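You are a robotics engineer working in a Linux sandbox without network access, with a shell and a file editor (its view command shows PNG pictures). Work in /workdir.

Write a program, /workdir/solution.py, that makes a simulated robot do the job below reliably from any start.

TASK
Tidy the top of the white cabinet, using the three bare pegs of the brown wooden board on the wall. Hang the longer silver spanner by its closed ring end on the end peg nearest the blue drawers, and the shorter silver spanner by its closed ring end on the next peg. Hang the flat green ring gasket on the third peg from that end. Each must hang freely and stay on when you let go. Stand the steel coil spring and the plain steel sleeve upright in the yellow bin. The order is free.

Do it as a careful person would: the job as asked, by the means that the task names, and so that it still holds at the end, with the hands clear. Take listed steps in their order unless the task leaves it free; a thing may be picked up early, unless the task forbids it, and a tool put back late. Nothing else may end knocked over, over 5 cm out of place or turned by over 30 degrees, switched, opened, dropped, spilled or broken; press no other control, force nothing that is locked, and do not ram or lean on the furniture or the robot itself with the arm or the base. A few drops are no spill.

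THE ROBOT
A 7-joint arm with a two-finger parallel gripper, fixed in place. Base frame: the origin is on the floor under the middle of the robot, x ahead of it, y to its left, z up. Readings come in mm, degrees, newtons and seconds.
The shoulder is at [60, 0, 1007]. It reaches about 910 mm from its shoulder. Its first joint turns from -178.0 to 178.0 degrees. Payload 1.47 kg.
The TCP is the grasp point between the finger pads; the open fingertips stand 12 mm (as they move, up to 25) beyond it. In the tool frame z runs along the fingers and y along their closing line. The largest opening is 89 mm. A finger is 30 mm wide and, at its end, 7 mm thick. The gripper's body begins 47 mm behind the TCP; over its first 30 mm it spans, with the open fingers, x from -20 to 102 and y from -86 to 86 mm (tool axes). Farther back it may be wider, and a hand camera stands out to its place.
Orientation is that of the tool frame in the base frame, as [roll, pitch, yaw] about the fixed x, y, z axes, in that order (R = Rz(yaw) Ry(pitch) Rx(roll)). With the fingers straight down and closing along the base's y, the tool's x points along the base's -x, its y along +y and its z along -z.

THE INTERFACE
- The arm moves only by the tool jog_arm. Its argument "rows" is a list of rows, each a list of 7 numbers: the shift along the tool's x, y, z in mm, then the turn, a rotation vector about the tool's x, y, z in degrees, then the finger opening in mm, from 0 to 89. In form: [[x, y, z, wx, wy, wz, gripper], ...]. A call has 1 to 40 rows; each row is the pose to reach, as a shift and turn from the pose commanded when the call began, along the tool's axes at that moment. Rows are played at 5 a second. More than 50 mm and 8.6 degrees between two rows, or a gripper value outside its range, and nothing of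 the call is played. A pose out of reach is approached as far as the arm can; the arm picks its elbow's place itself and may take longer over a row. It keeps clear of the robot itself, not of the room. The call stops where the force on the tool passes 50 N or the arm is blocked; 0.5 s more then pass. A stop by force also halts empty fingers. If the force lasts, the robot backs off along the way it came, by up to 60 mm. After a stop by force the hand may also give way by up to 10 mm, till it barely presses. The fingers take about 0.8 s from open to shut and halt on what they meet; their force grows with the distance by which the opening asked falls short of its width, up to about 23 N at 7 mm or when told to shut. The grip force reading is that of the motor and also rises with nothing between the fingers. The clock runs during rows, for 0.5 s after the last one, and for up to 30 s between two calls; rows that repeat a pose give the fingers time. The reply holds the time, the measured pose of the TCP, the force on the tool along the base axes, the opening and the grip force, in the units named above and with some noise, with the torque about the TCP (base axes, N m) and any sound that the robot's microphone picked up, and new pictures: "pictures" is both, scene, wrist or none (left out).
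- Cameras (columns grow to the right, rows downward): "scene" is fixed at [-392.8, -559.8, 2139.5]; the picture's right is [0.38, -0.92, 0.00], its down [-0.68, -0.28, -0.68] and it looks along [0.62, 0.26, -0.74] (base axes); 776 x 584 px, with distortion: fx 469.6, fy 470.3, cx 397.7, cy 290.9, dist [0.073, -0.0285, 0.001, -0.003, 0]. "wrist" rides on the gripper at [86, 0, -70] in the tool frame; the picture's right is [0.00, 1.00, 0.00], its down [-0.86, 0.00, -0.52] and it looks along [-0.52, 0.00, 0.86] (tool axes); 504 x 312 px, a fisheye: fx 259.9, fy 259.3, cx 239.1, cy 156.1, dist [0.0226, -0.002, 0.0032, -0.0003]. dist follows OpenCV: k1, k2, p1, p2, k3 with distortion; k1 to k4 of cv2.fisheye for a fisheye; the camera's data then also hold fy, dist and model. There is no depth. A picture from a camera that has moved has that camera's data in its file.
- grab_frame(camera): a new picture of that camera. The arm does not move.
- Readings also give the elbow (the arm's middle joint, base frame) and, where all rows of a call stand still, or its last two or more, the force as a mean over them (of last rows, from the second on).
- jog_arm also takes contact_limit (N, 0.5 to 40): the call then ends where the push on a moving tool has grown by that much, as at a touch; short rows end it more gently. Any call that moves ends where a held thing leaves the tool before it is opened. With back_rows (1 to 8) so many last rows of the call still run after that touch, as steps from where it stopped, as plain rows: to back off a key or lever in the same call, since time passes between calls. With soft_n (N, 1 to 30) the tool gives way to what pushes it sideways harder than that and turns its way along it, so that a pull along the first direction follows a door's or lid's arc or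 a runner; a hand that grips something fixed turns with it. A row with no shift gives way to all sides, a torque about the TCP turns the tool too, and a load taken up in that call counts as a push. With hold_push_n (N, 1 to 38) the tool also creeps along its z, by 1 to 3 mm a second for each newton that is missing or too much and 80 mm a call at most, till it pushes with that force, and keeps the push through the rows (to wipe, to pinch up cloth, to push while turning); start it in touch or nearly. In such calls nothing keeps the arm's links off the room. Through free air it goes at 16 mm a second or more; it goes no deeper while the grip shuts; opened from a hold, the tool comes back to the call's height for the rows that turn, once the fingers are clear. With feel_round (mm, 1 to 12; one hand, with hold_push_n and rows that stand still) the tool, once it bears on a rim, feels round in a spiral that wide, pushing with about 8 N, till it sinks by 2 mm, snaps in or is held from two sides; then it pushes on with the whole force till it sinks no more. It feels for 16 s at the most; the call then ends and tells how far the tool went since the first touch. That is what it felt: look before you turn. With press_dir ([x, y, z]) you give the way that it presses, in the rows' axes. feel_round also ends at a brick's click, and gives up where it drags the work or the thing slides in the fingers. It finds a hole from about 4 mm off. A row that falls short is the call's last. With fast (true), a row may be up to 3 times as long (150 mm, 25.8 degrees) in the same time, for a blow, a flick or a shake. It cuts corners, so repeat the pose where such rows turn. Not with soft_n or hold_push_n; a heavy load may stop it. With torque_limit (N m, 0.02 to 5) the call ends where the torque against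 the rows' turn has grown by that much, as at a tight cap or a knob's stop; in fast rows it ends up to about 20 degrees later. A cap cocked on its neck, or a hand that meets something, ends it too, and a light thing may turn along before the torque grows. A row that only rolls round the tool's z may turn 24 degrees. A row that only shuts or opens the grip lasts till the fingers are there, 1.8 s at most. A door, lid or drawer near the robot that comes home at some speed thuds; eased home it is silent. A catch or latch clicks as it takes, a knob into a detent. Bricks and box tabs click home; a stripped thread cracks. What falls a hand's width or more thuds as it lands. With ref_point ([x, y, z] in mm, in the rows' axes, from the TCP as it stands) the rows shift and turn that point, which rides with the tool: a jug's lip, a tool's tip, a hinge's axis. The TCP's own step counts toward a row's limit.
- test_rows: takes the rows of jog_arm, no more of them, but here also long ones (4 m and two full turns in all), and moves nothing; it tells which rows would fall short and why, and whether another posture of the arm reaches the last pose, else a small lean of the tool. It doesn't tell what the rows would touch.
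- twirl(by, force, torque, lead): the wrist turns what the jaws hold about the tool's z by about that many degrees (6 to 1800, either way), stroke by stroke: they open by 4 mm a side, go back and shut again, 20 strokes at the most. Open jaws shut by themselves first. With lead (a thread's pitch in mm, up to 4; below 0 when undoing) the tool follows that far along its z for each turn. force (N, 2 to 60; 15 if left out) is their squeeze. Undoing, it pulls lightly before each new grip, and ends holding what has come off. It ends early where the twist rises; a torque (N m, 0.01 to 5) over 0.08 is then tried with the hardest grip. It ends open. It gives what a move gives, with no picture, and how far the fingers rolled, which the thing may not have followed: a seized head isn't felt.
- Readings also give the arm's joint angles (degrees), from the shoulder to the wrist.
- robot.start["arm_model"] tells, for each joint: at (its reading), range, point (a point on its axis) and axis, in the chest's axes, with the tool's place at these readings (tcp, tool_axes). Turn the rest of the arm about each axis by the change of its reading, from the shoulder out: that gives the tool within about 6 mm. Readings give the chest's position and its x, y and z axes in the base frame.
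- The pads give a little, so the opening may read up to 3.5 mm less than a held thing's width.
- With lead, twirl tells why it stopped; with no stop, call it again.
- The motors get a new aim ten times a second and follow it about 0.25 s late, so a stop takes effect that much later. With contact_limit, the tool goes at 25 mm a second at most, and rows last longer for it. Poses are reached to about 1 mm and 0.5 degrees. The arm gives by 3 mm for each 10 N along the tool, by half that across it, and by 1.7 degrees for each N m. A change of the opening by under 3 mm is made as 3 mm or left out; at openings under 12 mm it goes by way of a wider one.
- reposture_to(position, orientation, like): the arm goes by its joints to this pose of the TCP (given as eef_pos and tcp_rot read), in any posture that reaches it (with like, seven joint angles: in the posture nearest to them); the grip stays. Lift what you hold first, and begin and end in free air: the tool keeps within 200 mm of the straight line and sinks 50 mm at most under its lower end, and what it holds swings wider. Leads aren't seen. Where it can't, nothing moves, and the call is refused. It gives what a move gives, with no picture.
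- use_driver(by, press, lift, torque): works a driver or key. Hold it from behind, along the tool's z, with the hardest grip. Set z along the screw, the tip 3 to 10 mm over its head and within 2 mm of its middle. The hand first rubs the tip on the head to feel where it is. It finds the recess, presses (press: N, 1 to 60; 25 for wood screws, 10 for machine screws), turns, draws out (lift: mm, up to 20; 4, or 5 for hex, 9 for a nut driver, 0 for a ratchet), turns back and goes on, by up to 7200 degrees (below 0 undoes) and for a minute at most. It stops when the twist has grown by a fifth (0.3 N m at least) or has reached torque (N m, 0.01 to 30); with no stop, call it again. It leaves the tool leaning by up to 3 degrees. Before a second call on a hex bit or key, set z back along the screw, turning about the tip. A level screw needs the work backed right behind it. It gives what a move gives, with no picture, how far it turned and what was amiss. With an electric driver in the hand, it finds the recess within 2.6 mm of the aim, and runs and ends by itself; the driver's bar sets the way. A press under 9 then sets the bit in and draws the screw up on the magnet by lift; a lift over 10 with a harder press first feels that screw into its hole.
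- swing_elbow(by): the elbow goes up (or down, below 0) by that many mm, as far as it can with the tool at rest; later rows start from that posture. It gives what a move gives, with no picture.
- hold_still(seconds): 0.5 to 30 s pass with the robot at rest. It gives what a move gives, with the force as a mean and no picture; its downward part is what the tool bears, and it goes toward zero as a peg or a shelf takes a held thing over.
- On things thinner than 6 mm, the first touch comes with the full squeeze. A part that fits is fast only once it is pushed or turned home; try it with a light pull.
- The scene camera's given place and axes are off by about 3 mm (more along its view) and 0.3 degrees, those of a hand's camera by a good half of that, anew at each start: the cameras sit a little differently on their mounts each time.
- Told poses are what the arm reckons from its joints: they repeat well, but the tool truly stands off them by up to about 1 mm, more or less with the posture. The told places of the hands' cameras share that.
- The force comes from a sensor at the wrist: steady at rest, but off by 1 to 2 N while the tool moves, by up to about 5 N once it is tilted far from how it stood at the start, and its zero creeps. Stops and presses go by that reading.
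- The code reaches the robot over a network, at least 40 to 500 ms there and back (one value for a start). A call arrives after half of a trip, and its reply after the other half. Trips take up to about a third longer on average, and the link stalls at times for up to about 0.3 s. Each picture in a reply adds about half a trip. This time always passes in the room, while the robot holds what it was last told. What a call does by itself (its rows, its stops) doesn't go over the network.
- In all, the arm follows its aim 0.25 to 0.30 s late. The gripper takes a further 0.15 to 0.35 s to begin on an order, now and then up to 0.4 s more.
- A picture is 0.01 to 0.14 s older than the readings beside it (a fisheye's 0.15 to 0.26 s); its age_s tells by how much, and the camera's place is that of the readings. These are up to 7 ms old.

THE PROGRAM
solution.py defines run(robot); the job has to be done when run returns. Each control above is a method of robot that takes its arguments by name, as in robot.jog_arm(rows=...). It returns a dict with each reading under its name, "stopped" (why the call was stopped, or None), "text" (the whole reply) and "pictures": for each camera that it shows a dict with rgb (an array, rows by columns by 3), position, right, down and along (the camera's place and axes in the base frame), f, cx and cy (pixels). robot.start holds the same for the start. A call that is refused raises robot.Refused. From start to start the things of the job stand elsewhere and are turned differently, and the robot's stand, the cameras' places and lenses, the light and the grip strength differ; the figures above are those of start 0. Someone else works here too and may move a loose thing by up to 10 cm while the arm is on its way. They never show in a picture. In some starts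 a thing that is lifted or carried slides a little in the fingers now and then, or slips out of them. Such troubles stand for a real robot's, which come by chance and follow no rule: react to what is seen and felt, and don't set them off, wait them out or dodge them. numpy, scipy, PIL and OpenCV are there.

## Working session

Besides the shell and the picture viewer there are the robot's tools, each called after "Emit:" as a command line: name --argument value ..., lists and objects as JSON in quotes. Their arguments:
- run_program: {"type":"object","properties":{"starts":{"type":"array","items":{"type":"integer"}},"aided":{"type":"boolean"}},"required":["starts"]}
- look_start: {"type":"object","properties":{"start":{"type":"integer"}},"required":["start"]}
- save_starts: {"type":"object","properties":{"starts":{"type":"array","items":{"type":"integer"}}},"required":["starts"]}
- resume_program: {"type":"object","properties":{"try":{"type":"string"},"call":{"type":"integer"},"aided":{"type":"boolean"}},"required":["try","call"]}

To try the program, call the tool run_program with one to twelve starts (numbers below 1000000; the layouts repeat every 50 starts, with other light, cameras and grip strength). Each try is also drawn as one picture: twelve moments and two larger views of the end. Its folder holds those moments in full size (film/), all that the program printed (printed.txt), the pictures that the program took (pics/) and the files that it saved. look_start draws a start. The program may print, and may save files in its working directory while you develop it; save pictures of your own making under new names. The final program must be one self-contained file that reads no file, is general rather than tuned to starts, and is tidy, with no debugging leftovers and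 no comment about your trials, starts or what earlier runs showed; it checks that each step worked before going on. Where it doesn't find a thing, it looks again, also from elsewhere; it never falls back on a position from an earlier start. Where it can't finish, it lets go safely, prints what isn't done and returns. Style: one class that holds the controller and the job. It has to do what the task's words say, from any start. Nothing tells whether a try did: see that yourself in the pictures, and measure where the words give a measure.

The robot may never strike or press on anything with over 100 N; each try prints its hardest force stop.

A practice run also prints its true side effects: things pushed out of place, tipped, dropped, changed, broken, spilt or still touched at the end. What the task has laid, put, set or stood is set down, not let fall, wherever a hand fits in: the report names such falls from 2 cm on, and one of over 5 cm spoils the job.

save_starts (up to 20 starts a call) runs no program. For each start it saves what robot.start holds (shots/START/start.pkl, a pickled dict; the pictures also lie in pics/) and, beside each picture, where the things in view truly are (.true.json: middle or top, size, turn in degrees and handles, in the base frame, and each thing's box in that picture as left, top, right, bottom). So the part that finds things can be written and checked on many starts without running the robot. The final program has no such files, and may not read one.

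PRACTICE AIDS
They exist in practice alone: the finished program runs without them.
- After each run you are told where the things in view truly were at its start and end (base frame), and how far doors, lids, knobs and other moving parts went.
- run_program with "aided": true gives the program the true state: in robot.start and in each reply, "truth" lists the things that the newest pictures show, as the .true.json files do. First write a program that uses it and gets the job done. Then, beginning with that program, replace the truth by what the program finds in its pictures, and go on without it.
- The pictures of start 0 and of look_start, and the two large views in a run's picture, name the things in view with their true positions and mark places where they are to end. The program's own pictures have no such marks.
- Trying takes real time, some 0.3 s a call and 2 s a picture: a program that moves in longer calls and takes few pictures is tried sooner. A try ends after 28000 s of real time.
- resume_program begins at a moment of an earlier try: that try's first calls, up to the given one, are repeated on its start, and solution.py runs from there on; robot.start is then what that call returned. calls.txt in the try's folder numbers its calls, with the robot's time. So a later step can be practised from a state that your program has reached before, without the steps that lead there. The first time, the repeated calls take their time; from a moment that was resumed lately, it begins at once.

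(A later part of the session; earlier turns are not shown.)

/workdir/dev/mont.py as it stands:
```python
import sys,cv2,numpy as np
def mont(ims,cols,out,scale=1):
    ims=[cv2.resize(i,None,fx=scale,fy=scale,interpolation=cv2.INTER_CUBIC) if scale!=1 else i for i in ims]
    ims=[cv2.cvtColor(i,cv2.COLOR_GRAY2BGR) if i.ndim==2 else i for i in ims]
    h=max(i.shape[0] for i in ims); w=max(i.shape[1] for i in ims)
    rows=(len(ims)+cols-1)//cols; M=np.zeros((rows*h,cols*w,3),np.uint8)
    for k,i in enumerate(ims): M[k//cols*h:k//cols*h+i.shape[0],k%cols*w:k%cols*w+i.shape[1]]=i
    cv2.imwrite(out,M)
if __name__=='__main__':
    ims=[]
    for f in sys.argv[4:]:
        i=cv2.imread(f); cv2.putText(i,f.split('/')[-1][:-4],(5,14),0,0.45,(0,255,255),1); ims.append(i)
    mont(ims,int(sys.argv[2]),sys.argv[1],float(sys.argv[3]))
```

```bash
cd /workdir; cat src/d_see.py
```

```text
    # ---------------------------------------------------------------- matching outlines to pictures

    def view(self, picture):
        """A picture made ready for matching, with what the hand covers counted as unseen."""
        logs = np.log(cv2.GaussianBlur(picture["rgb"].astype(np.float32), (0, 0), 0.6) + 12)
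        view = Record(**picture, logs=logs, tables={}, on_hand=picture["model"] == "fisheye")
        view.doubt = 0 if view.on_hand else 3
        view.depth = np.zeros(logs.shape[:2], np.float32)
        view.depth[2:-2, 2:-2] = np.inf
        return self.hidden(view, placed(hand_balls(round(self.reading["gripper_width"])), *self.pose))

    def camera(self, view):
        """A view's place and axes in the room."""
        axes = self.base_axes @ np.column_stack([view.right, view.down, view.along])
        at = self.base_at + self.base_axes @ view.position
        if view.on_hand:
            return at + axes @ self.mount[:3], axes @ Rotation.from_rotvec(self.mount[3:], degrees=True).as_matrix()
        return at, axes

    def hidden(self, view, balls, nearer=0.0):
        """The view with whatever is behind these balls, or less than so much before them, counted as unseen."""
        eye, axes = self.camera(view)
        local, depth = (balls[:, :3] - eye) @ axes, np.full_like(view.depth, np.inf)
        distances, (columns, rows) = np.linalg.norm(local, axis=1), pixels(view, local)
        for ball in np.argsort(-distances):
            distance, radius = distances[ball], balls[ball, 3]
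            if local[ball, 2] > 0.3 * distance > 0.6 * radius:
                cv2.circle(depth, (round(columns[ball]), round(rows[ball])), round(view.f * radius / distance + 2),
                           distance - radius - nearer, -1)
        return Record(**{**vars(view), "depth": np.minimum(depth, view.depth)})

    def cast(self, view, samples, at, axes):
        """Where samples show in a view for each pose, which way they run, and how much each counts.

        For a round thing only its axis is given; the samples are then turned about it to face the camera.
        """
        eye, camera = self.camera(view)
        if axes.ndim == 2:
            side = unit(np.cross(axes, at - eye) + 1e-9)
            axes = np.stack([np.cross(side, axes), side, axes], -1)
        kind = np.float32 if len(at) > 1 else float
        to_camera, place = (axes.transpose(0, 2, 1) @ camera).astype(kind), ((at - eye) @ camera).astype(kind)
        point, way, front, back = samples.astype(kind).transpose(1, 0, 2)
        local = point @ to_camera + place[:, None]
        column, row = pixels(view, local)
        right, down = np.subtract(pixels(view, local + way @ to_camera), (column, row))
        height, width = view.depth.shape
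        cell = np.clip(row + 0.5, 0, height - 1).astype(int) * width + np.clip(column + 0.5, 0, width - 1).astype(int)
        distance, sight = np.sqrt(np.einsum("nsi,nsi->ns", local, local)), (to_camera @ place[..., None])[..., 0]
        facing = (sight @ front.T + (point * front).sum(1) <= 0) & (sight @ back.T + (point * back).sum(1) >= 0)
        seen = facing & (distance < view.depth.ravel()[cell])
        return Record(column=column, row=row, cell=cell, angle=np.arctan2(down, right), distance=distance[seen],
                      facing=facing, weight=seen * np.minimum(np.hypot(right, down), 1))

    def agreement(self, views, outline, at, axes, slack, wholly=0.0):
        """How well the pictures bear an outline out at each pose, from 0 to 1, if it may be off by the slack (mm).

        With wholly, edges that should show but are in none of the pictures count so much against it.
        """
        found, weight = np.zeros(len(at)), np.zeros(len(at))
        for look, samples in outline:
            look, play, worth = ("plain", max(slack, RIB_PLAY), RIB_WORTH) if look == "ribbed" else (look, slack, 1)
            shown, facing = np.zeros((2, len(at), len(samples)), np.float32)
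            for view in views:
                cast = self.cast(view, samples, at, axes)
                shown += cast.weight
                facing += cast.facing / len(views)
                if len(cast.distance):
                    spread = play * view.f / np.median(cast.distance[::7]) + view.doubt
                    table = edge_table(view, look, max(s for s in (0, 1, 2, 3, 4, 6, 9, 13, 19) if s <= spread + 0.3))
                    clear = table.ravel()[sixteenth(cast.angle) * view.depth.size + cast.cell]
                    found += worth * (cast.weight * clear).sum(1)
            weight += (shown + 0.08 + wholly * facing * (shown == 0)).sum(1)
        return found / weight / 255

    def fit(self, views, outline, place, start, reach, step, beam=40, wholly=0.0, pull=0.0):
        """The values, within reach of the start, that place an outline best, and how well it fits there.

        place turns rows of values into poses. The search narrows from a grid with the given steps, each of
        which should move the outline by about as many mm as the first. Straying from the start costs up to the pull.
        """
        step = np.array(step, float)
        spans = [np.arange(-count, count + 1) for count in np.round(reach / np.where(step, step, np.inf))]
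        grid, around = np.array(list(product(*spans))), np.array(list(product(*[(-1, 0, 1) if size else (0,) for size in step])))
        while True:
            values = start + grid * step
            scores = np.concatenate([self.agreement(views, outline, *place(part), 0.6 * step[0], wholly)
                                     for part in np.array_split(values, len(values) // 2000 + 1)])
            scores -= pull * np.minimum(step[0] * np.linalg.norm(grid, axis=1) / 15, 1)
            best = np.argsort(-scores)[:beam]
            if step[0] < 0.3:
                return values[best[0]], scores[best[0]]
            grid = np.unique((2 * grid[best, None] + around).reshape(-1, len(step)), axis=0)
            step, beam = step / 2, max(beam // 2, 6)

    def edge_marks(self, view, look, samples, reach):
        """The samples of the room that have a clear edge within reach (pixels), with its place and normal."""
        cast = self.cast(view, samples, *AS_IT_IS)
        normals = np.column_stack([-np.sin(cast.angle[0]), np.cos(cast.angle[0])])
        offsets = np.linspace(-reach, reach, 4 * reach + 1)
        spots = np.column_stack([cast.column[0], cast.row[0]])[:, None] + offsets[:, None] * normals[:, None]
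        layers = np.broadcast_to(sixteenth(cast.angle).T, spots.shape[:2])
        clear = map_coordinates(edge_table(view, look, 0), [layers, spots[..., 1], spots[..., 0]], float, order=1)
        peak = np.maximum(clear - 0.75 * clear.max(1, keepdims=True), 0) + 1e-9
        peak *= np.abs(offsets - offsets[clear.argmax(1), None]) < 1.6
        marks = (spots * peak[..., None]).sum(1) / peak.sum(1)[:, None]
        weights = np.sqrt(cast.weight[0] * clear.max(1) / 255)
        kept = (weights > 0) & (clear.max(1) > 70)
        return Record(view=view, samples=samples[kept], marks=marks[kept], normals=normals[kept], weights=weights[kept])

    # ---------------------------------------------------------------- finding the room

    def look(self, camera="wrist", at_load=False):
        """A new view, once the arm is at rest. Unless it is to show the load, what that covers counts as unseen."""
        self.call("hold_still", seconds=0.5)
        view = self.view(self.robot.grab_frame(camera=camera)["pictures"][camera])
        return view if at_load else self.past_load(view)

    def past_load(self, view):
        return self.hidden(view, placed(self.load.hold.balls, *self.pose)) if self.load else view

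    def look_down(self, x, y, distance, tilt, swing=0.0):
        """A view of a spot on the top, in a list that is empty if the arm can't get one."""
        target = np.array([x, y, TOP])
        radial = bearing(target - self.base_at)
        leanings = [(radial * part + swing, tilt + off) for off in (0, -10, 10, -20) for part in (0.5, 0, 1, 1.5)]
        return [self.look()] if self.face(target, distance, leanings) else []

    def look_at_pegs(self, azimuth):
        """A view of the bare pegs' end of the board, in a list that is empty if the arm can't get one."""
        target = np.array([-PEG_PITCH, -40, PEG_HEIGHT - 30])
        return [self.look()] if self.face(target, 300, [(azimuth, tilt) for tilt in (82, 75, 100)]) else []

    @property
    def stand(self):
        """Where the robot stands in the room: x, y and yaw."""
        return np.array([*self.base_at[:2], bearing(self.base_axes[:, 0])])

    @stand.setter
    def stand(self, values):
        self.base_at, self.base_axes = np.array([values[0], values[1], 0.0]), turn(UP, values[2])

    def fit_stand(self, views, outline, start, reach, step, wholly=0.0):
        """Takes the stand from which the room's outline fits best, and tells how well."""
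        def place(values):
            axes = self.base_axes @ turns_about(UP, -values[:, 2])
            return self.base_at - (axes[..., :2] @ values[:, :2, None])[..., 0], axes

        self.stand, score = self.fit(views, outline, place, start, reach, (step, step, step / 15), 200, wholly)
        return score

    def find_room(self):
        """Finds where the robot stands: roughly with the fixed camera, then from the board with the hand's."""
        if not any(self.fit_stand([self.look("scene")], furniture_outline(), (-450, -600, 0), (400, 400, 180), 50, 0.5)
                   > 0.18 for _ in range(3)):
            raise Setback("the board, the drawers and the cabinet were not found")
        rough = self.stand
        for azimuth in (105, 70, 90, 120, 55):
            self.board_views += self.look_at_pegs(azimuth)
            if len(self.board_views) > 1:
                if self.fit_stand(self.board_views, room_outline(), rough, (40, 40, 3), 10) > 0.25:
                    return
                self.stand = rough
        raise Setback("the pegs were not found")

    def calibrate(self, views):
        """Adjusts the robot's stand, and how the hand's camera sits, till the room's edges agree in all views."""
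        def misses(values):
            self.mount, self.stand = values[:6], values[6:]
            found = [self.mount / (2, 2, 3, 0.25, 0.25, 0.25)]
            for edges in marked:
                cast = self.cast(edges.view, edges.samples, *AS_IT_IS)
                off = ((np.column_stack([cast.column[0], cast.row[0]]) - edges.marks) * edges.normals).sum(1)
                found.append(edges.weights * off / (1 + (off / 0.7) ** 2) ** 0.35)
            return np.concatenate(found)

        for reach in (6, 4, 3, 2):
            marked = [self.edge_marks(view, *part, reach) for view, part in product(views, room_outline())]
            values = least_squares(misses, [*self.mount, *self.stand], max_nfev=6).x
            self.mount, self.stand = values[:6], values[6:]

    # ---------------------------------------------------------------- finding things

    def in_bin(self, points):
        """Whether points are over the bin's floor."""
        if self.bin.at is None:
            return np.zeros(points.shape[:-1], bool)
        return (np.abs((points - self.bin.at) @ turn(UP, self.bin.yaw))[..., :2] < (BIN.length, BIN.width)).all(-1)

    def floor(self, points):
        """The height of what a tube rests on at these points."""
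        return TOP + BIN.wall * self.in_bin(points)

    def locate(self, thing, views, tilt, reach=None, wholly=0.0):
        """A thing's best place in the views: within reach (mm) of where it was, or else anywhere on the top."""
        ahead = -thing.height / 2 if tilt else getattr(thing, "span", 0) / 2
        turning = 1.7 if tilt else 0.5 * (thing.kind in ("spanner", "bin"))
        (low, high), margin = np.array(CABINET)[:, :2], 10 if tilt else 20

        def place(values):
            middle = np.column_stack([np.clip(values[:, :2], low + margin, high - margin), np.full(len(values), TOP)])
            if thing.kind == "tube":
                middle[:, 2] = self.floor(middle) + thing.foot * bool(tilt)
            return middle + ahead * heading(values[:, 2]), posed(thing, turns_about(UP, values[:, 2]) @ turn(Y, tilt))

        def best(start, reach, step, *how):
            values, score = self.fit(views, outline_of(thing, bool(tilt)), place, start, reach,
                                     (step, step, turning * step), *how)
            return Record(at=place(values[None])[0][0], yaw=values[2], tilt=tilt, score=score, values=values)

        if reach:
            start = [*(thing.at - ahead * heading(thing.yaw))[:2], thing.yaw]
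            return best(start, (reach, reach, min(reach * turning, 50)), max(reach / 5, 3), 40, wholly, 0.05)
        found = best([*(low + high) / 2, 0], (*(high - low) / 2, 180), 12 if tilt else 20 if turning else 8, 300, 1.0)
        if turning:
            turned = best(found.values + (0, 0, 180), (12, 12, 12 * turning), 3, 40, 1.0)
            return max(found, turned, key=lambda it: it.score)
        return found

    def unhidden(self, views, thing):
        """The views without what the other things cover or lie close behind."""
        others = [placed(self.thing_balls(other), other.at, axes_of(other)) for other in self.things
                  if other is not thing and other.at is not None and other.at[2] < TOP + 100]
        others += [[(*patch[:3], 22)] for patch in self.clutter]
        if others:
            views = [self.hidden(view, np.vstack(others) + (0, 0, 0, 6), 30) for view in views]
        if thing is not self.bin and self.bin.at is not None:
            views = [self.hidden(view, placed(bin_balls(), self.bin.at, turn(UP, self.bin.yaw)), 3) for view in views]
        return views

    def coloured_things(self, views):
        """Prisms over the coloured things that the views show on the top. Yellow is the bin or its reflection."""
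        low, high = np.array(CABINET)[:, :2]
        cells = np.stack(np.meshgrid(*[np.arange(a, b, 5) for a, b in zip(low, high)]), -1)
        samples = np.zeros((cells.size // 2, 4, 3))
        samples[:, 0, :2], samples[:, 0, 2], samples[:, 1] = cells.reshape(-1, 2), TOP + 15, X
        coloured, seen = np.zeros(len(samples)), np.zeros(len(samples))
        for view in views:
            cast = self.cast(view, samples, *AS_IT_IS)
            visible, tints = cast.weight[0] > 0, np.diff(view.logs).reshape(-1, 2)[cast.cell[0]]
            if visible.any():
                tints = tints - np.median(tints[visible], 0)
                coloured += visible * (np.linalg.norm(tints, axis=1) > 0.2) * (tints[:, 1] > -0.1)
                seen += visible
        points = samples[:, 0] - UP * 15
        marked = (coloured > 0.7 * seen) & (gaps(points, self.obstacles(["top"])) > 12) & ~self.in_bin(points)
        count, labels = cv2.connectedComponents(np.uint8(marked).reshape(cells.shape[:2]))
        patches = [cv2.minAreaRect(np.float32(cells[labels == label])) for label in range(1, count)
                   if (labels == label).sum() >= 6]
        return [prism((*middle, TOP + 18), (*np.divide(size, 2), 18), yaw, 20) for middle, size, yaw in patches]

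    def search(self, thing, views):
        """Finds a thing on the top; a tube may stand or lie. A doubtful place is looked at from nearer."""
        for distance, swing in ((260, 0), (300, 25), (None, None)):
            open_views = self.unhidden(views, thing)
            found = self.locate(thing, open_views, 0)
            if found.score < thing.clear and thing.kind == "tube":
                found = max(found, self.locate(thing, open_views, thing.lying), key=lambda it: it.score)
            if found.score >= thing.clear or not distance:
                break
            views += self.look_down(*found.values[:2], distance, 50, swing)
        if found.score > (0.85 - 0.05 * self.vain_surveys) * thing.clear:
            thing.at, thing.yaw, thing.tilt = found.at, found.yaw, found.tilt
        thing.done = thing.done and thing.at is not None and not thing.tilt and self.in_bin(thing.at)

    def survey(self):
        """Looks over the top, from other places each time, and finds all that lies or stands there."""
        sought = [thing for thing in (self.bin, self.gasket, self.long, self.short, self.sleeve, self.spring)
                  if not (self.load and self.load.thing is thing or thing.done and thing.kind != "tube")]
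        for thing in sought:
            thing.at = None
        if not self.load and self.opening < 80:
            self.grip(89)
        self.clutter, views = [], []
        for station in STATIONS:
            views += self.look_down(*(*station, 0) + self.random.uniform(-1, 1, 5) * (20, 20, 0, 5, 15) * bool(self.surveys))
        self.surveys += 1
        self.calibrate(self.board_views + views)
        for thing in sought:
            if thing.kind not in ("bin", "gasket") and not self.clutter:
                self.clutter = self.coloured_things(self.unhidden(views, None))
            self.search(thing, views)
        self.stale = False
        missing = [thing for thing in sought if thing.at is None and thing.kind in ("spanner", "gasket")]
        for view, thing in product(self.look_at_pegs(self.random.uniform(70, 110)) if missing else (), missing):
            thing.done = self.seen_done(thing, view)

    def see_again(self, thing, within=8.0, view=None):
        """Looks from where the hand is whether a thing is still within so many mm of its place, and notes it anew."""
        views = self.unhidden([view or self.look()], thing)
        found = self.locate(thing, views, thing.tilt, 100 if thing is self.bin else within + 7)
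        if found.score < 0.7 * thing.clear or np.linalg.norm(found.at - thing.at) > within:
            self.stale = True
            raise Setback(f"the {thing.name} is not seen where it was")
        if thing is not self.bin:
            thing.at, thing.yaw = found.at, found.yaw

    def see_load(self, view):
        """Takes the hold that a flat load is seen to be in, if it is seen clearly, and tells whether it was."""
        (at, frame), thing, hold = self.pose, self.load.thing, self.load.first_hold
        pads = np.array([0, 0, fingertip(self.load.width) - 3])

        def in_tool(values):
            turns = turns_about(Y, values[:, 3])
            return pads + np.minimum(values[:, :3], (99, 99, 3)) - turns @ (pads + hold.offset @ hold.frame), turns @ hold.frame.T

        def place(values):
            middles, axes = in_tool(values)
            return at + middles @ frame.T, frame @ axes

        values, score = self.fit([view], outline_of(thing), place, (0, 0, 1, 0), (24, 0, 12, 30), (3, 2, 3, 2),
                                 150, 0.2, 0.03)
        if score > 0.7 * thing.clear:
            (middle,), (axes,) = in_tool(values[None])
            self.load.hold = self.hold_of(thing, -middle @ axes, axes.T, hold.width)
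        return score > 0.7 * thing.clear

    def see_slide(self, view):
        """Looks whether a tube has slid down in the fingers, which is a setback: it has to be taken anew.

        Its top is the widest ring that shows clearly. If none does, it has turned as well.
        """
        (at, frame), thing, hold = self.pose, self.load.thing, self.load.hold
        axes, slides = frame @ hold.frame.T, np.arange(-4, 43, 2.0)
        shifts = np.array(list(product(-slides, np.arange(-6, 6.1, 0.75), np.arange(-2, 2.1, 0.5))))[:, (1, 2, 0)]
        scores = self.agreement([view], [("plain", arc(UP * (thing.height - 1), thing.outer, 36))],
                                at + (shifts - hold.offset) @ axes.T, np.tile(axes[:, 2], (len(shifts), 1)), 0)
        scores = scores.reshape(len(slides), -1).max(1)
        slide = slides[np.argmax(scores > 0.7 * scores.max())] if scores.max() > 0.37 else 20
        if slide > 11:
            self.load.hold = self.hold_of(thing, hold.offset + UP * slide, hold.frame, hold.width)
            self.load.later = self.load.first_hold
            raise Setback(f"the {thing.name} has slid down in the fingers")

    def see_tip(self, view, peg):
        """Notes where a peg's tip is seen, if it is seen clearly."""
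        def place(values):
            return values, np.broadcast_to(np.eye(3), (len(values), 3, 3))

        tip, score = self.fit([view], [("plain", peg_outline())], place, PEG_TIPS[peg], (4, 0, 4), (1, 0, 1))
        if score > 0.3:
            self.tips[peg] = tip

    def seen_done(self, thing, view):
        """Whether a view shows a thing hanging on its peg, or standing in the bin; if so, notes its place."""
        def place(values):
            axes = turns_about(Y, values[:, 1]) @ turns_about(UP, values[:, 2]) @ turns_about(X, values[:, 3])
            axes = axes @ aim(-Y, UP)
            rest = PEG_TIPS[thing.peg] * X + values[:, :1] * Y + UP * (PEG_HEIGHT + PEG_RADIUS)
            return rest - axes @ (thing.inner, 0, thing.height / 2), axes

        if thing.kind == "tube":
            found = self.locate(thing, self.unhidden([view], thing), 0, 15, 0.5)
            at, seen = found.at, found.score > 0.9 * thing.clear and self.in_bin(found.at)
        else:
            values, score = self.fit([view], outline_of(thing), place, (-40, 0, 0, 0), (36, 6, 32, 4), (6, 3, 8, 4),
                                     100, 0.5)
            at, seen = place(values[None])[0][0], score > 0.7 * thing.clear
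        if seen:
            thing.at = at
        return seen

    def confirm(self, things):
        """Checks that things are where they belong: from here, and then from elsewhere. Any other is a setback."""
        view = self.look()
        doubtful = [thing for thing in things if not self.seen_done(thing, view)]
        for thing, swing in product(list(doubtful), (0, -20, 20)):
            if thing in doubtful:
                for view in (self.look_down(*thing.at[:2], 260, 45, swing) if thing.kind == "tube"
                             else self.look_at_pegs(90 + swing)):
                    doubtful = [other for other in doubtful if not self.seen_done(other, view)]
        for thing in doubtful:
            if thing.kind != "tube":
                thing.done = False
        if doubtful:
            raise Setback(f"the {doubtful[0].name} is not seen where it belongs")
```

```bash
cd /workdir; cat src/e_plan.py src/f_job.py
```

```text
    # ---------------------------------------------------------------- choosing holds and places

    @staticmethod
    def thing_balls(thing):
        """Balls that fill a thing, in its own frame."""
        if thing.kind == "tube":
            ring = heading(np.arange(0, 360, 30))
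            levels = [(thing.foot, 4)] + [(thing.outer, z) for z in np.linspace(14, thing.height - 4, 5)]
            return np.vstack([np.column_stack([(radius - 4) * ring + UP * z, np.full(12, 4.5)])
                              for radius, z in levels])
        ring = np.column_stack([(thing.outer - 3) * heading(np.arange(0, 360, 15)) + UP * 3, np.full(24, 4)])
        if thing.kind == "gasket":
            return ring
        return np.vstack([ring, ring - (thing.span, 0, 0, 0), capsule((0, 0, 3), (-thing.span, 0, 3), 8)])

    def hold_of(self, thing, offset, frame, width, cost=0.0, final=True):
        """A hold is the tool's pose in a thing's frame. A final one also serves to put the thing away."""
        balls = placed(self.thing_balls(thing), -offset @ frame, frame.T)
        return Record(offset=offset, frame=frame, width=width, opening=round(width + 16), balls=balls, cost=cost,
                      final=final, lying=False)

    def lying_hold(self, thing, tilt, roll):
        """A hold on a lying tube. Unless the hand can stand the tube up by it, it can only lay it elsewhere."""
        frame, lying = leaning(0, tilt) @ turn(UP, roll), tilt > (45 if roll else 75)
        if abs(roll) == 90:
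            spot, depth, width = thing.height / 2, fingertip(thing.height) - 4, thing.height
        elif tilt > 135:
            spot, depth, width = 12, 14, 2 * thing.foot
        else:
            spot, depth, width = thing.height - 20, 14, thing.width
        hold = self.hold_of(thing, UP * spot - frame[:, 2] * depth, frame, width,
                            abs(tilt - 65) / 10 + PARKING_COST * lying, not lying and not roll)
        hold.lying = lying
        return hold

    def holds(self, thing):
        """The ways to hold a thing."""
        found = []

        def add(spot, azimuth, tilt, on_pad, cost, final):
            frame = leaning(azimuth, tilt)
            found.append(self.hold_of(thing, spot - frame @ on_pad, frame, thing.width, cost, final))

        if thing.kind == "tube":
            for tilt, (below_top, on_pad, cost) in product((12, 22, 29, 35, 40, 45, 50, 56, 65), UPRIGHT_HOLDS):
                add(UP * (thing.height - below_top), 0, tilt, on_pad, cost + tilt / 8, True)
            return found + [self.lying_hold(thing, *angles) for angles in LYING_HOLDS if thing.tilt]
        tip = UP * fingertip(thing.width + 16)
        corner = tip - 15 * X
        if thing.kind == "gasket":
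            for side, tilt in product((-1, 1), (0, 12, 24)):
                add(Y * side * (thing.inner + thing.outer - 3) / 2, 0, tilt, corner if tilt else tip,
                    0.3 * tilt, tilt == 0)
            return found
        add(-X * thing.hold, 0, 0, tip, 0, True)
        for off, azimuth, tilt in product((0, -20, 20), (0, 180), (0, 10, 20, 30, 40)):
            add(-X * (thing.balance + off), azimuth, tilt, corner if tilt else tip, 0.3 * tilt + abs(off) / 5, False)
        return found

    def placings(self, thing, at, yaws, merit=0.0):
        """A thing's frames at a spot, with their merits. A round thing can be taken as turned in any way."""
        radial = bearing(at - self.base_at - self.base_axes @ self.pivots[0])
        if thing.kind == "tube":
            return [(at, turn(UP, radial + off), merit - abs(off) / 30) for off in yaws]
        return [(at, turn(UP, yaw), merit) for yaw in yaws]

    def resting(self, thing):
        """The placings of a thing where it is. A lying tube may be taken as rolled, and the spring from either end."""
        if not thing.tilt:
            yaws = {"tube": (0, -10, 10, -20, 20, -30, 30, -40, 40, -55, 55), "gasket": range(0, 360, 30),
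                    "spanner": [thing.yaw]}
            return self.placings(thing, thing.at, yaws[thing.kind])
        axes = axes_of(thing)
        ends = [(thing.at, axes), (thing.at + axes[:, 2] * thing.height, axes * (1, -1, -1))]
        return [(at, frame @ turn(UP, roll), -abs(roll) / 15) for at, frame in ends[:1 + (thing is self.spring)]
                for roll in range(-70, 71, 10)]

    def bin_placings(self, thing):
        """Places in the bin, with the less merit the more they take from what is still to go in."""
        axes, other = turn(UP, self.bin.yaw), self.spring if thing is self.sleeve else self.sleeve
        spots = np.array([self.bin.at + axes @ (along, across, BIN.wall)
                          for along, across in product((-58, -30, 0, 30, 58), (-28, 0, 28))])
        placings = [self.placings(thing, at, (0, -15, 15, -30, 30, -45, 45)) for at in spots]
        if other.done:
            return sum(placings, [])
        hopes = np.zeros(len(spots))
        for hold in filter(lambda hold: hold.final, self.holds(other)):
            for option in self.options(other, hold, sum(placings, []), 2):
                spot = np.argmin(np.linalg.norm(spots - option.at, axis=1))
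                hopes[spot] = max(hopes[spot], option.hope)
        found = []
        for at, turned in zip(spots, placings):
            left = hopes - 0.6 * np.maximum(85 - np.linalg.norm(spots - at, axis=1), 0)
            found += [(at, frame, merit + left.max() - hopes.max()) for at, frame, merit in turned]
        return found

    def options(self, thing, hold, placings, slack):
        """The tool's poses for a hold at these placings, best first, with the merit that each may hope for."""
        prisms, hand = self.obstacles([thing.name, "top"]), hand_balls(hold.opening)
        parts, found = (hand, hold.balls - (0, 0, 0, slack)), []
        for at, axes, merit in placings:
            pose = at + axes @ hold.offset, axes @ hold.frame
            stretch = np.linalg.norm(self.wrist(pose)) - REACH
            if stretch < 0 and (thing.kind != "tube" or pose[0][2] + (hand @ (*pose[1][2], -1.5)).min()
                                > self.floor(at) + LEAST_GAP):
                found.append(Record(thing=thing, hold=hold, at=at, axes=axes, pose=pose, parts=parts, prisms=prisms,
                                    merit=merit - hold.cost, hope=GOOD_GAP - 3 - 0.25 * max(stretch + 25, 0),
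                                    gap=GOOD_GAP))
        for balls in parts:
            for option, gap in zip(found, self.hand_gap([o.pose for o in found], balls, prisms) if found else ()):
                option.gap = min(gap, option.gap)
            found = [option for option in found if option.gap >= LEAST_GAP]
        for option in found:
            option.hope += option.merit + 2 * option.gap
        return sorted(found, key=lambda option: -option.hope)

    def way_out(self, option):
        """The roomiest path up and back from an option's pose into the open, told from its far end, and its gap.

        Past a tube, the fingers move in the plane of their pads.
        """
        (at, frame), rise, back = option.pose, UP, -X
        if option.thing.kind == "tube":
            level = unit(np.cross(frame[:, 1], UP))
            rise, back = np.cross(level, frame[:, 1]), -level * np.copysign(1, level @ (frame[:, 2] + 0.2 * X))
        shifts = np.array([[rise * up / rise[2] + back * away for away in range(0, 241, 12)]
                           for up in range(10, 101, 10)])
        poses = [(at + shift, frame) for shift in shifts.reshape(-1, 3)]
        gap = np.min([self.hand_gap(poses, balls, option.prisms) for balls in option.parts], 0).reshape(shifts.shape[:2])
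        toll = np.where(gap < LEAST_GAP, np.inf, np.maximum(2 * GOOD_GAP - gap, 0) ** 3 / 100 + 1)
        toll += (shifts @ back) * (100 - shifts[..., 2]) / 20000
        cost, before = {(0, 0): toll[0, 0]}, {}
        for cell in list(np.ndindex(toll.shape))[1:]:
            near = [(cell[0] - up, cell[1] - away) for up, away in ((1, 1), (1, 0), (0, 1))]
            before[cell] = min(near, key=lambda other: cost.get(other, np.inf))
            cost[cell] = cost.get(before[cell], np.inf) + toll[cell]
        cells = [min((cell for cell in cost if cell[0] == len(toll) - 1), key=lambda cell: cost[cell] + 5 * toll[cell])]
        if np.isinf(cost[cells[0]]):
            return None, 0
        while cells[-1] in before:
            cells.append(before[cells[-1]])
        points = np.array([at + shifts[cell] for cell in cells] + [at])
        corners = [True, *(np.abs(np.diff(points, 2, axis=0)).sum(1) > 1), True]
        return [(point, frame) for point in points[corners]], min(option.gap, *(gap[cell] for cell in cells))

    def best_way(self, options, tries=5):
        """The best of the options, with its path and the posture to start it from; None if none has both."""
        best = None
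        for count, option in enumerate(options[:4 * tries]):
            if best and (option.hope - 1 < best.merit or count >= tries):
                break
            path, gap = self.way_out(option)
            if not path or best and option.hope - 1 - 2 * (option.gap - gap) < best.merit:
                continue
            posture = self.best_posture(path, self.obstacles([option.thing.name]))
            if posture and (not best or option.merit + 2 * gap + posture.merit > best.merit):
                best = Record(**{**vars(option), "path": path, "joints": posture.joints,
                                 "merit": option.merit + 2 * gap + posture.merit})
        return best

    def ways_to_take(self, thing, hold):
        return self.options(thing, hold, self.resting(thing), 11 if thing.tilt else 6)

    def way_to_thread(self, thing, hold, starts=None):
        """The way that takes a held ring over its peg's lip, round the bend and along the shank.

        The tighter the ring is, the more it leans to the lip. The way begins with the fingers raised.
        """
        ring, axes = (UP * thing.height / 2 - hold.offset) @ hold.frame, hold.frame.T @ leaning(0, 0)
        tip, prisms = self.tips[thing.peg], self.obstacles([("peg", thing.peg), thing.name])
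        bend, low = tip + LIP_WAY * PEG_LIP, UP * max(thing.inner - 16, 0)
        best = None
        for rank, pitch in enumerate(thing.pitches):
            course = ((tip - LIP_WAY * 24 - Y * 10, -8), (tip - LIP_WAY * 24, pitch), (tip - LIP_WAY * 9, pitch),
                      (bend + UP * 0.5, pitch), (bend + Y * 12, pitch), (bend + Y * 30, min(pitch, 3)))
            frames = [facing_board(angle) @ axes.T for _, angle in course]
            path = [(at - low - frame @ ring, frame) for (at, _), frame in zip(course, frames)]
            posture = self.best_posture(path if starts is None else [self.pose] + path, prisms, starts)
            if posture and (not best or 2 * GOOD_GAP + posture.merit - 1.5 * rank > best.merit):
                best = Record(path=path, joints=posture.joints, merit=2 * GOOD_GAP + posture.merit - 1.5 * rank)
            if best and best.merit > 3 * GOOD_GAP - 6:
                break
        return best

    def way_to_park(self, thing, hold, final_hold, source):
        """The way to set a thing down in the open, where it can be taken anew by the final hold.

        A tube that can't be stood up by this hold is laid so that it can be by the next.
        """
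        placings, final_hold = [], self.lying_hold(thing, 65, 0) if hold.lying else final_hold
        for x, y in product(range(-140, 141, 40), range(-1120, -639, 40)):
            at = np.array([x, y, TOP])
            if thing.kind == "spanner":
                turned = self.placings(thing, at, [yaw for yaw in thing.yaw + np.arange(-90, 91, 30)
                                                   if inside_top(at - thing.span * heading(yaw)) > 10])
            elif hold.lying:
                turned = [(at + UP * thing.foot, axes @ turn(Y, thing.lying), merit)
                          for _, axes, merit in self.placings(thing, at, range(-150, 181, 30))]
            else:
                turned = self.placings(thing, at, (0, -30, 30, -60, 60, -90, 90))
            placings += [(at, axes, merit - np.linalg.norm(at - source) / 60) for at, axes, merit in turned]
        again = {id(option.axes): option for option in self.options(thing, final_hold, placings, -15)
                 if option.gap == GOOD_GAP}
        options = [option for option in self.options(thing, hold, placings, -15) if id(option.axes) in again]
        ways = []
        for option in options[:40]:
            both = self.best_way([option]), self.best_way([again[id(option.axes)]])
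            if all(both):
                ways.append((min(both[0].merit + hold.cost, both[1].merit + final_hold.cost), both[0]))
                if ways[-1][0] > EASY or len(ways) > 10:
                    break
        return max(ways, key=lambda entry: entry[0])[1] if ways else None

    def plan(self, thing):
        """How to take a thing: by a final hold if that is roomy enough, or else to park it first. None if it can't.

        The more often the hand has missed it, the more the choice of the hold varies.
        """
        holds = self.holds(thing)
        for hold in holds:
            hold.cost += self.random.uniform(0, 4 * thing.misses)
        placings = self.bin_placings(thing) if thing.kind == "tube" else None
        options = {}
        for number, hold in enumerate(holds):
            options["take", number] = self.ways_to_take(thing, hold)
            options["finish", number] = placings and hold.final and self.options(thing, hold, placings, 2)

        def hope(step, number):
            if step == "finish" and not placings:
                return 3 * GOOD_GAP if holds[number].final else -np.inf
            return options[step, number][0].hope if options[step, number] else -np.inf

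        @cache
        def merit(step, number):
            if step == "finish" and not placings:
                way = self.way_to_thread(thing, holds[number])
            else:
                way = self.best_way(options[step, number])
            return way.merit if way else -np.inf

        def best(*steps):
            most, chosen = -np.inf, None
            for hoped, number in sorted(((min(hope(step, n) for step in steps), n) for n in range(len(holds))),
                                        reverse=True):
                if hoped - 2 > most and all(merit(step, number) > most for step in steps):
                    most, chosen = min(merit(step, number) for step in steps), holds[number]
            return most, chosen

        direct, hold = best("take", "finish")
        if direct < EASY:
            (taking, first), (finishing, final) = best("take"), best("finish")
            staged = min(taking, finishing) - PARKING_COST
            if staged > direct and self.way_to_park(thing, first, final, thing.at):
                return Record(thing=thing, hold=first, later=final, merit=staged)
        return Record(thing=thing, hold=hold, later=None, merit=direct) if hold else None

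    def next_plan(self, things):
        """The plan for the first thing that is easy to do, or else the best one."""
        plans = []
        for thing in things:
            plans.append(self.plan(thing))
            if plans[-1] and plans[-1].merit > EASY - 6 * (thing.kind != "tube"):
                return plans[-1]
        return max(filter(None, plans), key=lambda plan: plan.merit, default=None)

    # ---------------------------------------------------------------- taking and setting down

    def renewed_path(self, way, at, axes):
        """The path of a way once its place has been seen anew, checked from where the arm stands."""
        for option in self.options(way.thing, way.hold, [(at, axes, 0)], 11 if way.thing.tilt else 6):
            path = self.way_out(option)[0]
            if (path and self.hand_gap(in_steps([self.pose, path[0]], 10, 8), option.parts[0],
                                       option.prisms).min() >= LEAST_GAP
                    and self.best_posture([self.pose] + path, self.obstacles([way.thing.name]), self.joints[None])):
                return path
        return [(point + at - way.at, frame) for point, frame in way.path]

    def go_in(self, path, heights, watch):
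        """Follows a path down to each of some heights above its end, and calls watch there. The way back is noted."""
        steps = in_steps([self.pose] + path, 10, 8)
        self.way_back = [self.pose] + steps
        for height in heights:
            count = next(n for n, (at, _) in enumerate(steps, 1) if at[2] < path[-1][0][2] + height + 5)
            if self.jog(steps[:count], feel=8):
                self.stale = True
                raise Setback("the hand touched something on its way in")
            steps = steps[count - 1:]
            watch()

    def back_out(self):
        """Takes the noted way back into the open, from the part of it where the hand is."""
        if self.way_back:
            nearest = np.argmin([np.linalg.norm(at - self.pose[0]) for at, _ in self.way_back])
            self.jog(self.way_back[:max(nearest, 1)][::-1])
            self.way_back = []

    def take(self, plan):
        """Picks a thing up by the planned hold and lifts it into the open."""
        thing, hold = plan.thing, plan.hold
        way = self.best_way(self.ways_to_take(thing, hold))

        shifted, turned = (way.at - thing.at) @ axes_of(thing), axes_of(thing).T @ way.axes

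        def placing():
            return thing.at + axes_of(thing) @ shifted, axes_of(thing) @ turned

        thing.misses += 1
        self.travel(way.joints)
        self.grip(hold.opening)
        self.see_again(thing)
        self.go_in(self.renewed_path(way, *placing()), (50, 10), lambda: self.see_again(thing))
        source, axes = placing()
        at, frame = source + axes @ hold.offset, axes @ hold.frame
        if thing.kind == "tube":
            if self.jog([(at, frame)], feel=6):
                raise Setback(f"the fingers touched something beside the {thing.name}")
        else:
            self.jog([(at + UP * 8, frame)])
            if not self.jog([(at - UP * 5, frame)], step=2.5, feel=4) or self.pose[0][2] > at[2] + 3.5:
                raise Setback(f"the fingertips did not meet the top beside the {thing.name}")
        width = self.grip(0, press=6 * (thing.kind != "tube"))
        if abs(width - hold.width) > 5:
            self.grip(hold.opening)
            raise Setback(f"the fingers shut to {width:.0f} mm at the {thing.name}")
        self.load = Record(thing=thing, hold=hold, first_hold=hold, later=plan.later, width=width,
                           source=(source, axes, 0), tries=0)
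        thing.at, thing.misses = None, 0
        self.back_out()
        if thing.kind == "tube" and not thing.tilt:
            self.see_slide(self.look(at_load=True))
        elif thing.kind != "tube" and not plan.later:
            self.see_load(self.look(at_load=True))

    def set_down(self, way, height, watch):
        """Lowers the load, from the height on gently, till the surface bears it; lets go and draws back."""
        thing, (at, frame) = way.thing, way.path[-1]
        self.travel(way.joints)
        watch()
        self.go_in(way.path, (height,), watch)
        if not self.jog([(at + UP * 10, frame), (at - UP * 30, frame)], step=2.5, feel=3):
            raise Setback(f"the {thing.name} met nothing where it was to stand")
        self.load = None
        thing.at, thing.yaw = way.at, bearing(way.axes[:, 1]) - 90
        thing.tilt = thing.lying if way.axes[2, 2] < 0.5 else 0.0
        self.grip(way.hold.opening)
        self.back_out()

    def park(self):
        """Sets the load down in the open, or else where it was taken from."""
        thing, hold, source = self.load.thing, self.load.hold, self.load.source
        way = (self.way_to_park(thing, hold, self.load.later or self.load.first_hold, self.pose[0])
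               or self.best_way(self.options(thing, hold, [source], 6)))
        if not way:
            raise Setback(f"no free spot was found for the {thing.name}")
        self.set_down(way, 45 if thing.kind == "tube" else 20, lambda: None)
        self.see_again(thing, 25)

    def stand_in_bin(self):
        def watch():
            view = self.look(at_load=True)
            self.see_slide(view)
            self.see_again(self.bin, 12, self.past_load(view))

        thing = self.load.thing
        way = self.bin.at is not None and self.best_way(self.options(thing, self.load.hold, self.bin_placings(thing), 2))
        if not way:
            raise Setback(f"no clear way leads into the bin with the {thing.name}")
        self.set_down(way, 20, watch)
        thing.done = True
        self.confirm([thing])

    # ---------------------------------------------------------------- hanging

    def aim_at_peg(self, with_tip):
        """The path that threads the load from here, by how its ring and the peg's tip are seen to lie."""
        thing, view = self.load.thing, self.look(at_load=True)
        if not self.see_load(view):
            raise Setback(f"the ring of the {thing.name} is not seen in the hand")
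        if with_tip:
            self.see_tip(view, thing.peg)
        way = self.way_to_thread(thing, self.load.hold, self.joints[None])
        if not way:
            raise Setback(f"the arm can't thread the {thing.name} from where it stands")
        return way.path[1:]

    def hang(self):
        """Threads the load's ring onto its peg, lowers it till the peg bears it, lets go and draws back."""
        thing = self.load.thing
        way = self.way_to_thread(thing, self.load.hold)
        if not way:
            raise Setback(f"the arm can't bring the {thing.name} to its peg")
        self.travel(way.joints, raised=True)
        self.settle(self.aim_at_peg(False)[0])
        path = self.aim_at_peg(True)
        self.way_back = path[:1] + in_steps(path, 4, 8)
        self.settle(path[1])
        if self.jog(path[2:], step=4, feel=5):
            raise Setback(f"the {thing.name} caught on its peg")
        if not self.shift(-UP * (min(thing.inner, 16) + 7), step=2, feel=2):
            raise Setback(f"the peg did not bear the {thing.name}")
        hold, self.load, self.way_back = self.load.hold, None, []
        thing.at, thing.done = self.tips[thing.peg] + (0, 45, -11 - thing.inner), True
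        self.grip(hold.opening)
        self.shift(-Y * 110, step=20)
        self.confirm([thing])

    # ---------------------------------------------------------------- the job

    def put_away(self):
        self.load.tries += 1
        if self.load.later or self.load.tries > 3:
            self.park()
        elif self.load.thing.kind == "tube":
            self.stand_in_bin()
        else:
            self.hang()

    def take_next(self):
        left = [thing for thing in self.things if not thing.done]
        plan = self.next_plan([thing for thing in left if thing.at is not None
                               and (thing.kind != "tube" or self.bin.at is not None)])
        self.vain_surveys = 0 if plan else self.vain_surveys + 1
        if not plan:
            raise Setback(f"the {left[0].name} is " + ("not found" if left[0].at is None else "out of the hand's reach"))
        self.take(plan)

    def tidy(self):
        """Works till all is seen to be done, and tells whether it was. After a setback the top is surveyed anew."""
        setbacks = 0
        for _ in range(4 * MOST_SETBACKS):
            try:
                self.back_out()
                if self.stale:
                    self.survey()
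                if self.load:
                    self.put_away()
                elif not all(thing.done for thing in self.things):
                    self.take_next()
                else:
                    self.confirm(self.things)
                    return True
            except Setback as setback:
                print(f"Setback: {setback}.")
                self.stale = self.stale or not self.load
                setbacks += 1
                if setbacks == MOST_SETBACKS or self.vain_surveys == MOST_VAIN_SURVEYS:
                    break
        return False

    def let_go(self):
        """Brings the hand into the open and sets down what it holds."""
        for _ in range(3):
            try:
                self.back_out()
                if self.load:
                    self.park()
            except Setback as setback:
                print(f"Setback: {setback}.")

    def run(self):
        try:
            self.find_room()
            finished = self.tidy()
        except Setback as setback:
            print(f"Setback: {setback}.")
            finished = False
        self.let_go()
        for thing in self.things:
            if not thing.done:
                print(f"Not done: the {thing.name} is not " + ("in the bin." if thing.kind == "tube" else "on its peg."))
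        print("All is done." if finished else "The job could not be seen through.")


def run(robot):
    Tidier(robot).run()
```

```bash
cd /workdir; ls runs | tail -8; cat dev/traced.py; sed -n '/^\[13[6-9]\]/,/^\[14[3]\]/p' runs/019_start14/calls.log | cut -c1-260 | head -40
```

```text
018_start55
018_start58
018_start63
018_start64
019_start13
019_start14
019_start5
019_start8
"""Runs the real program and logs; truth, if given, is only logged and compared."""
import sys,os,time,pickle,traceback; sys.path.insert(0,'/workdir/dev')
os.environ['OMP_NUM_THREADS']='1'
from off import *
from lib import room_of
np.set_printoptions(precision=1,suppress=True,linewidth=200)
def stack(): return '>'.join(f.name for f in traceback.extract_stack() if f.filename.endswith('main.py') and f.name not in('run','tidy','call','put_away','take_next','<lambda>','<genexpr>','<listcomp>'))
class Proxy:
    def __init__(s,robot,t): s._r,s._t=robot,t
    def __getattr__(s,n): return getattr(s._r,n)
    def grab_frame(s,**kw):
        r=s._r.grab_frame(**kw); s._t.keep(r); return r
class Traced(Tidier):
    def __init__(s,robot):
        s.log=[('start',robot.start,None)]; s.out=open('calls.log','w'); s.truth={}; s.first={}; super().__init__(Proxy(robot,s))
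        s.room=room_of(robot.start['truth']) if 'truth' in robot.start else None
    def note(s,*a): print(*a,file=s.out,flush=True)
    def call(s,control,**kw):
        t0=time.time()
        try: return super().call(control,**kw)
        except s.robot.Refused as e: s.note('REFUSED',str(e)[:100]); raise
        finally:
            r=s.reading; s.log.append((stack(),r,s.state()))
            if control!='hold_still' or r['stopped']: s.note(len(s.log)-1,stack(),control[:3],len(kw.get('rows',())),'t',r['time'],'at',s.pose[0],'q',np.round(r['joint angles']).astype(int),'F',r['force'],'w',r['gripper_width'],r['stopped'] or '',r.get('sound') or '','real %.1f'%(time.time()-t0))
    def keep(s,r):
        s.log.append((stack(),{**s.reading,**r},s.state())); s.note(len(s.log)-1,stack(),list(r['pictures']))
        for k,n in NAMES.items():
            for x in r.get('truth',[]):
                if x['name']==n:
                    old=s.truth.get(k); s.truth[k]=x
                    if old and not (s.load and s.load.thing is getattr(s,k)) and not s.first.pop(k,0) and np.linalg.norm(np.subtract(old['centre'],x['centre']))>8: s.note('   TRUTH moved',k,old['centre'],x['centre'],'tilt',x['tilt'])
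        if s.load: s.first[[k for k in NAMES if getattr(s,k) is s.load.thing][0]]=1
    def state(s): return dict(base_at=s.base_at.copy(),base_axes=s.base_axes.copy(),mount=s.mount.copy(),clutter=list(s.clutter),load=s.load and (s.load.thing.name,s.load.hold.offset,s.load.hold.frame),things={x.name:(None if x.at is None else np.array(x.at),x.yaw) for x in s.things+[s.bin]},tilts={x.name:x.tilt for x in s.things},done={x.name:x.done for x in s.things})
    def fit(s,*a,**k):
        v,sc=super().fit(*a,**k); st=stack()
        if 'locate' not in st: s.note('   fit',st,'%.2f'%sc,v)
        return v,sc
    def locate(s,th,views,*a):
        f=super().locate(th,views,*a); k=[k for k in NAMES if getattr(s,k) is th][0]
        err=''
        if k in s.truth and th.kind=='tube':
            x=s.truth[k]; c=s.base_at+s.base_axes@np.array(x['centre']); mid=f.at+turn(UP,f.yaw)@turn(Y,f.tilt)[:,2]*th.height/2
            err=f"tilt {f.tilt:.0f}/{x['tilt']} err {mid-c}"+(f" {(f.yaw-x['yaw']-bearing(s.base_axes[:,0]))%180-90:.0f}" if f.tilt else '')
        elif k in s.truth: T=true_pose(s,k,s.truth[k]); err=f'err {f.at-T[0]}'+(f' {(f.yaw-T[1]+180)%360-180:.1f}' if th.kind in('spanner','bin') else '')
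        s.note('   locate',stack(),k,len(views),'%.2f'%f.score,f.at,'%.0f'%f.yaw,err); return f
    def see_slide(s,v):
        th=s.load.thing; k=[k for k in NAMES if getattr(s,k) is th][0]; x=s.truth.get(k); at,fr=s.pose; ax=fr@s.load.hold.frame.T
        if x: s.note('   slide true',(s.base_at+s.base_axes@np.array(x['centre'])-at)@ax+s.load.hold.offset-UP*th.height/2,'tilt',x['tilt'])
        super().see_slide(v)
    def take(s,p):
        s.note('PLAN',p.thing.name,'tilt %.0f'%np.degrees(np.arccos(np.clip(-p.hold.frame[2,2],-1,1)))+('e' if abs(p.hold.frame[2,1])>.5 else 'f' if p.hold.frame[1,1]>0 else ''),'LYING' if p.thing.tilt else '','cost %.0f'%p.hold.cost,'merit %.0f'%p.merit,'park' if p.later else ''); super().take(p)
    def save(s): pickle.dump(s.log,open('log.pkl','wb'))
import main
def run(robot,cls=Traced):
    s=cls(robot); t0=time.time()
    def say(*a): print(*a,f'[{len(s.log)}]'); s.note('SAY',*a)
    main.print=say
    try: s.run()
    finally: s.save(); print('real %.0fs robot %.0fs calls %d'%(time.time()-t0,s.reading['time'],len(s.log)))
```

```bash
cd /workdir; grep -n -E "SAY|REFUSED" runs/019_start14/calls.log | cut -c1-200; grep -n -E "SAY|REFUSED" runs/019_start13/calls.log | cut -c1-200; cat dev/data.py; cat dev/showlog.py; cat dev/t16.py
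```

```text
147:SAY Setback: no clear way was found for the arm.
243:SAY Setback: no clear way was found for the arm.
280:SAY All is done.
149:SAY Setback: the sleeve is not seen where it was.
182:SAY Setback: the sleeve has slid down in the fingers.
247:SAY Setback: the yellow bin is not seen where it was.
254:SAY Setback: the coil spring left the fingers.
314:SAY All is done.
import sys,glob,pickle; sys.path.insert(0,'/workdir/dev')
from off import *
from lib import room_of
from mont import mont
def runs(*nums): return [d for n in nums for d in sorted(glob.glob(f'/workdir/runs/{n:03d}_start*'),key=lambda d:int(d.split('start')[1]))]
def load(d):
    log=pickle.load(open(d+'/log.pkl','rb')); t=Tidier(Record(start=log[0][1])); set_room(t,*room_of(log[0][1]['truth'])); return t,log
def truths(t,r): return {k:true_pose(t,k,x) for k,n in NAMES.items() for x in r.get('truth',[]) if x['name']==n}
def getview(t,entry,cam='wrist',load=None):
    t.reading=entry[1]; t.load=load; return t.view(entry[1]['pictures'][cam])
def draw(t,view,outline,at,axes,s=2,im=None,col=(0,0,255),gain=1):
    if im is None:
        im=cv2.resize(np.clip(view.rgb[...,::-1]*float(gain),0,255).astype(np.uint8),None,fx=s,fy=s,interpolation=cv2.INTER_CUBIC)
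        m=cv2.resize((view.depth<1e5).astype(np.uint8),None,fx=s,fy=s,interpolation=cv2.INTER_NEAREST)
        cv2.drawContours(im,cv2.findContours(m,cv2.RETR_LIST,cv2.CHAIN_APPROX_SIMPLE)[0],-1,(255,128,0),1)
    eye,cam=t.camera(view)
    if axes is None: axes=UP
    if axes.ndim==1: axes=aim(axes,at-eye+1e-6)
    for look,sm in outline:
        P=at+sm[:,0]@axes.T; ok=(((P-eye)*(sm[:,2]@axes.T)).sum(1)<=0)&(((P-eye)*(sm[:,3]@axes.T)).sum(1)>=0)
        u,v=pixels(view,(P[ok]-eye)@cam)
        for a,b in zip(u,v):
            if abs(a)<2000 and abs(b)<2000: cv2.circle(im,(int(((a+.5)*s-.5)*16),int(((b+.5)*s-.5)*16)),16,col,-1,cv2.LINE_AA,4)
    return im
def restore(t,st):
    t.base_at,t.base_axes,t.mount,t.clutter=st['base_at'],st['base_axes'],st['mount'],st['clutter']; by={x.name:x for x in t.things+[t.bin]}
    for k,(a,y) in st['things'].items(): by[k].at,by[k].yaw=a,y
    for k,v in st.get('tilts',{}).items(): by[k].tilt=v; by[k].done=st['done'][k]
    return by
def pics(log,cam='wrist'): return [(i,e) for i,e in enumerate(log) if i and cam in e[1].get('pictures',{})]
def rectified(t,v,at,axes,xr,yr,z,s=5):
    xs=np.arange(*xr,1/s); ys=np.arange(*yr,1/s); P=np.stack(np.meshgrid(xs,ys,[z]),-1)[:,:,0]@axes.T+at; eye,cam=t.camera(v)
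    u,w=pixels(v,(P-eye)@cam); return cv2.remap(v.rgb[...,::-1].copy(),u.astype(np.float32),w.astype(np.float32),cv2.INTER_CUBIC)
import sys,pickle,cv2; sys.path.insert(0,'/workdir/dev')
from mont import mont
import glob
def L(run):
    run=str(run); a,*b=run.split('_')
    return pickle.load(open(glob.glob(f'/workdir/runs/{int(a):03d}_start{b[0] if b else "*"}')[0]+'/log.pkl','rb'))
if __name__=='__main__':
    log=L(sys.argv[1]); lo,hi=int(sys.argv[2]),int(sys.argv[3]); pat=sys.argv[4] if len(sys.argv)>4 else ''
    ims=[]
    for k,(tag,r,st) in enumerate(log):
        if lo<=k<=hi and 'wrist' in r.get('pictures',{}) and pat in tag:
            im=r['pictures']['wrist']['rgb'][...,::-1].copy(); cv2.putText(im,f'{k} {tag[:30]}',(5,305),0,0.45,(0,255,255),1); ims.append(im)
    mont(ims,3 if len(ims)<13 else 4,'/tmp/m.png',1)
import sys; sys.path.insert(0,'/workdir/dev')
from data import *
part=int(sys.argv[1])
for d in runs(15,16,17)[part::2]:
    t,log=load(d)
    for i,(tag,r,st) in enumerate(log):
        if tag.startswith('hang>travel') and not log[i-1][0].startswith('hang'):
            st=log[i-1][2]; by=restore(t,st); t.reading=log[i-1][1]; t.stale=False
            for x in t.things[:3]: x.done=x.at is not None and x.at[2]>1100
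            th=by[st['load'][0]]; hold=t.hold_of(th,st['load'][1],st['load'][2],th.width); t.load=Record(thing=th,hold=hold,width=th.width)
            t0=time.time(); way=t.way_to_thread(th,hold)
            if not way: print(d[-8:],th.name[:5],'NO WAY'); continue
            for n in range(3):
                rt=t.route(t.joints,way.joints,t.obstacles(),t.carried_balls(),True)
                if rt: break
            s=f'{d[-8:]} {th.name[:5]} merit {way.merit:.0f} pitch {-np.degrees(np.arcsin(way.path[2][1][2,2])):.0f} q {way.joints} tries {n} {time.time()-t0:.0f}s'
            if rt:
                q=np.array([t.joints]+rt); at,fr=t.tool(*t.links(q)); s+=f' len {np.abs(np.diff(q,axis=0)).max(1).sum():.0f} '+' '.join(f'{a}{np.degrees(np.arcsin(f[2,2])):.0f}' for a,f in zip(at[1:-1],fr[1:-1]))
            print(s,'' if rt else 'NO ROUTE',flush=True)
```

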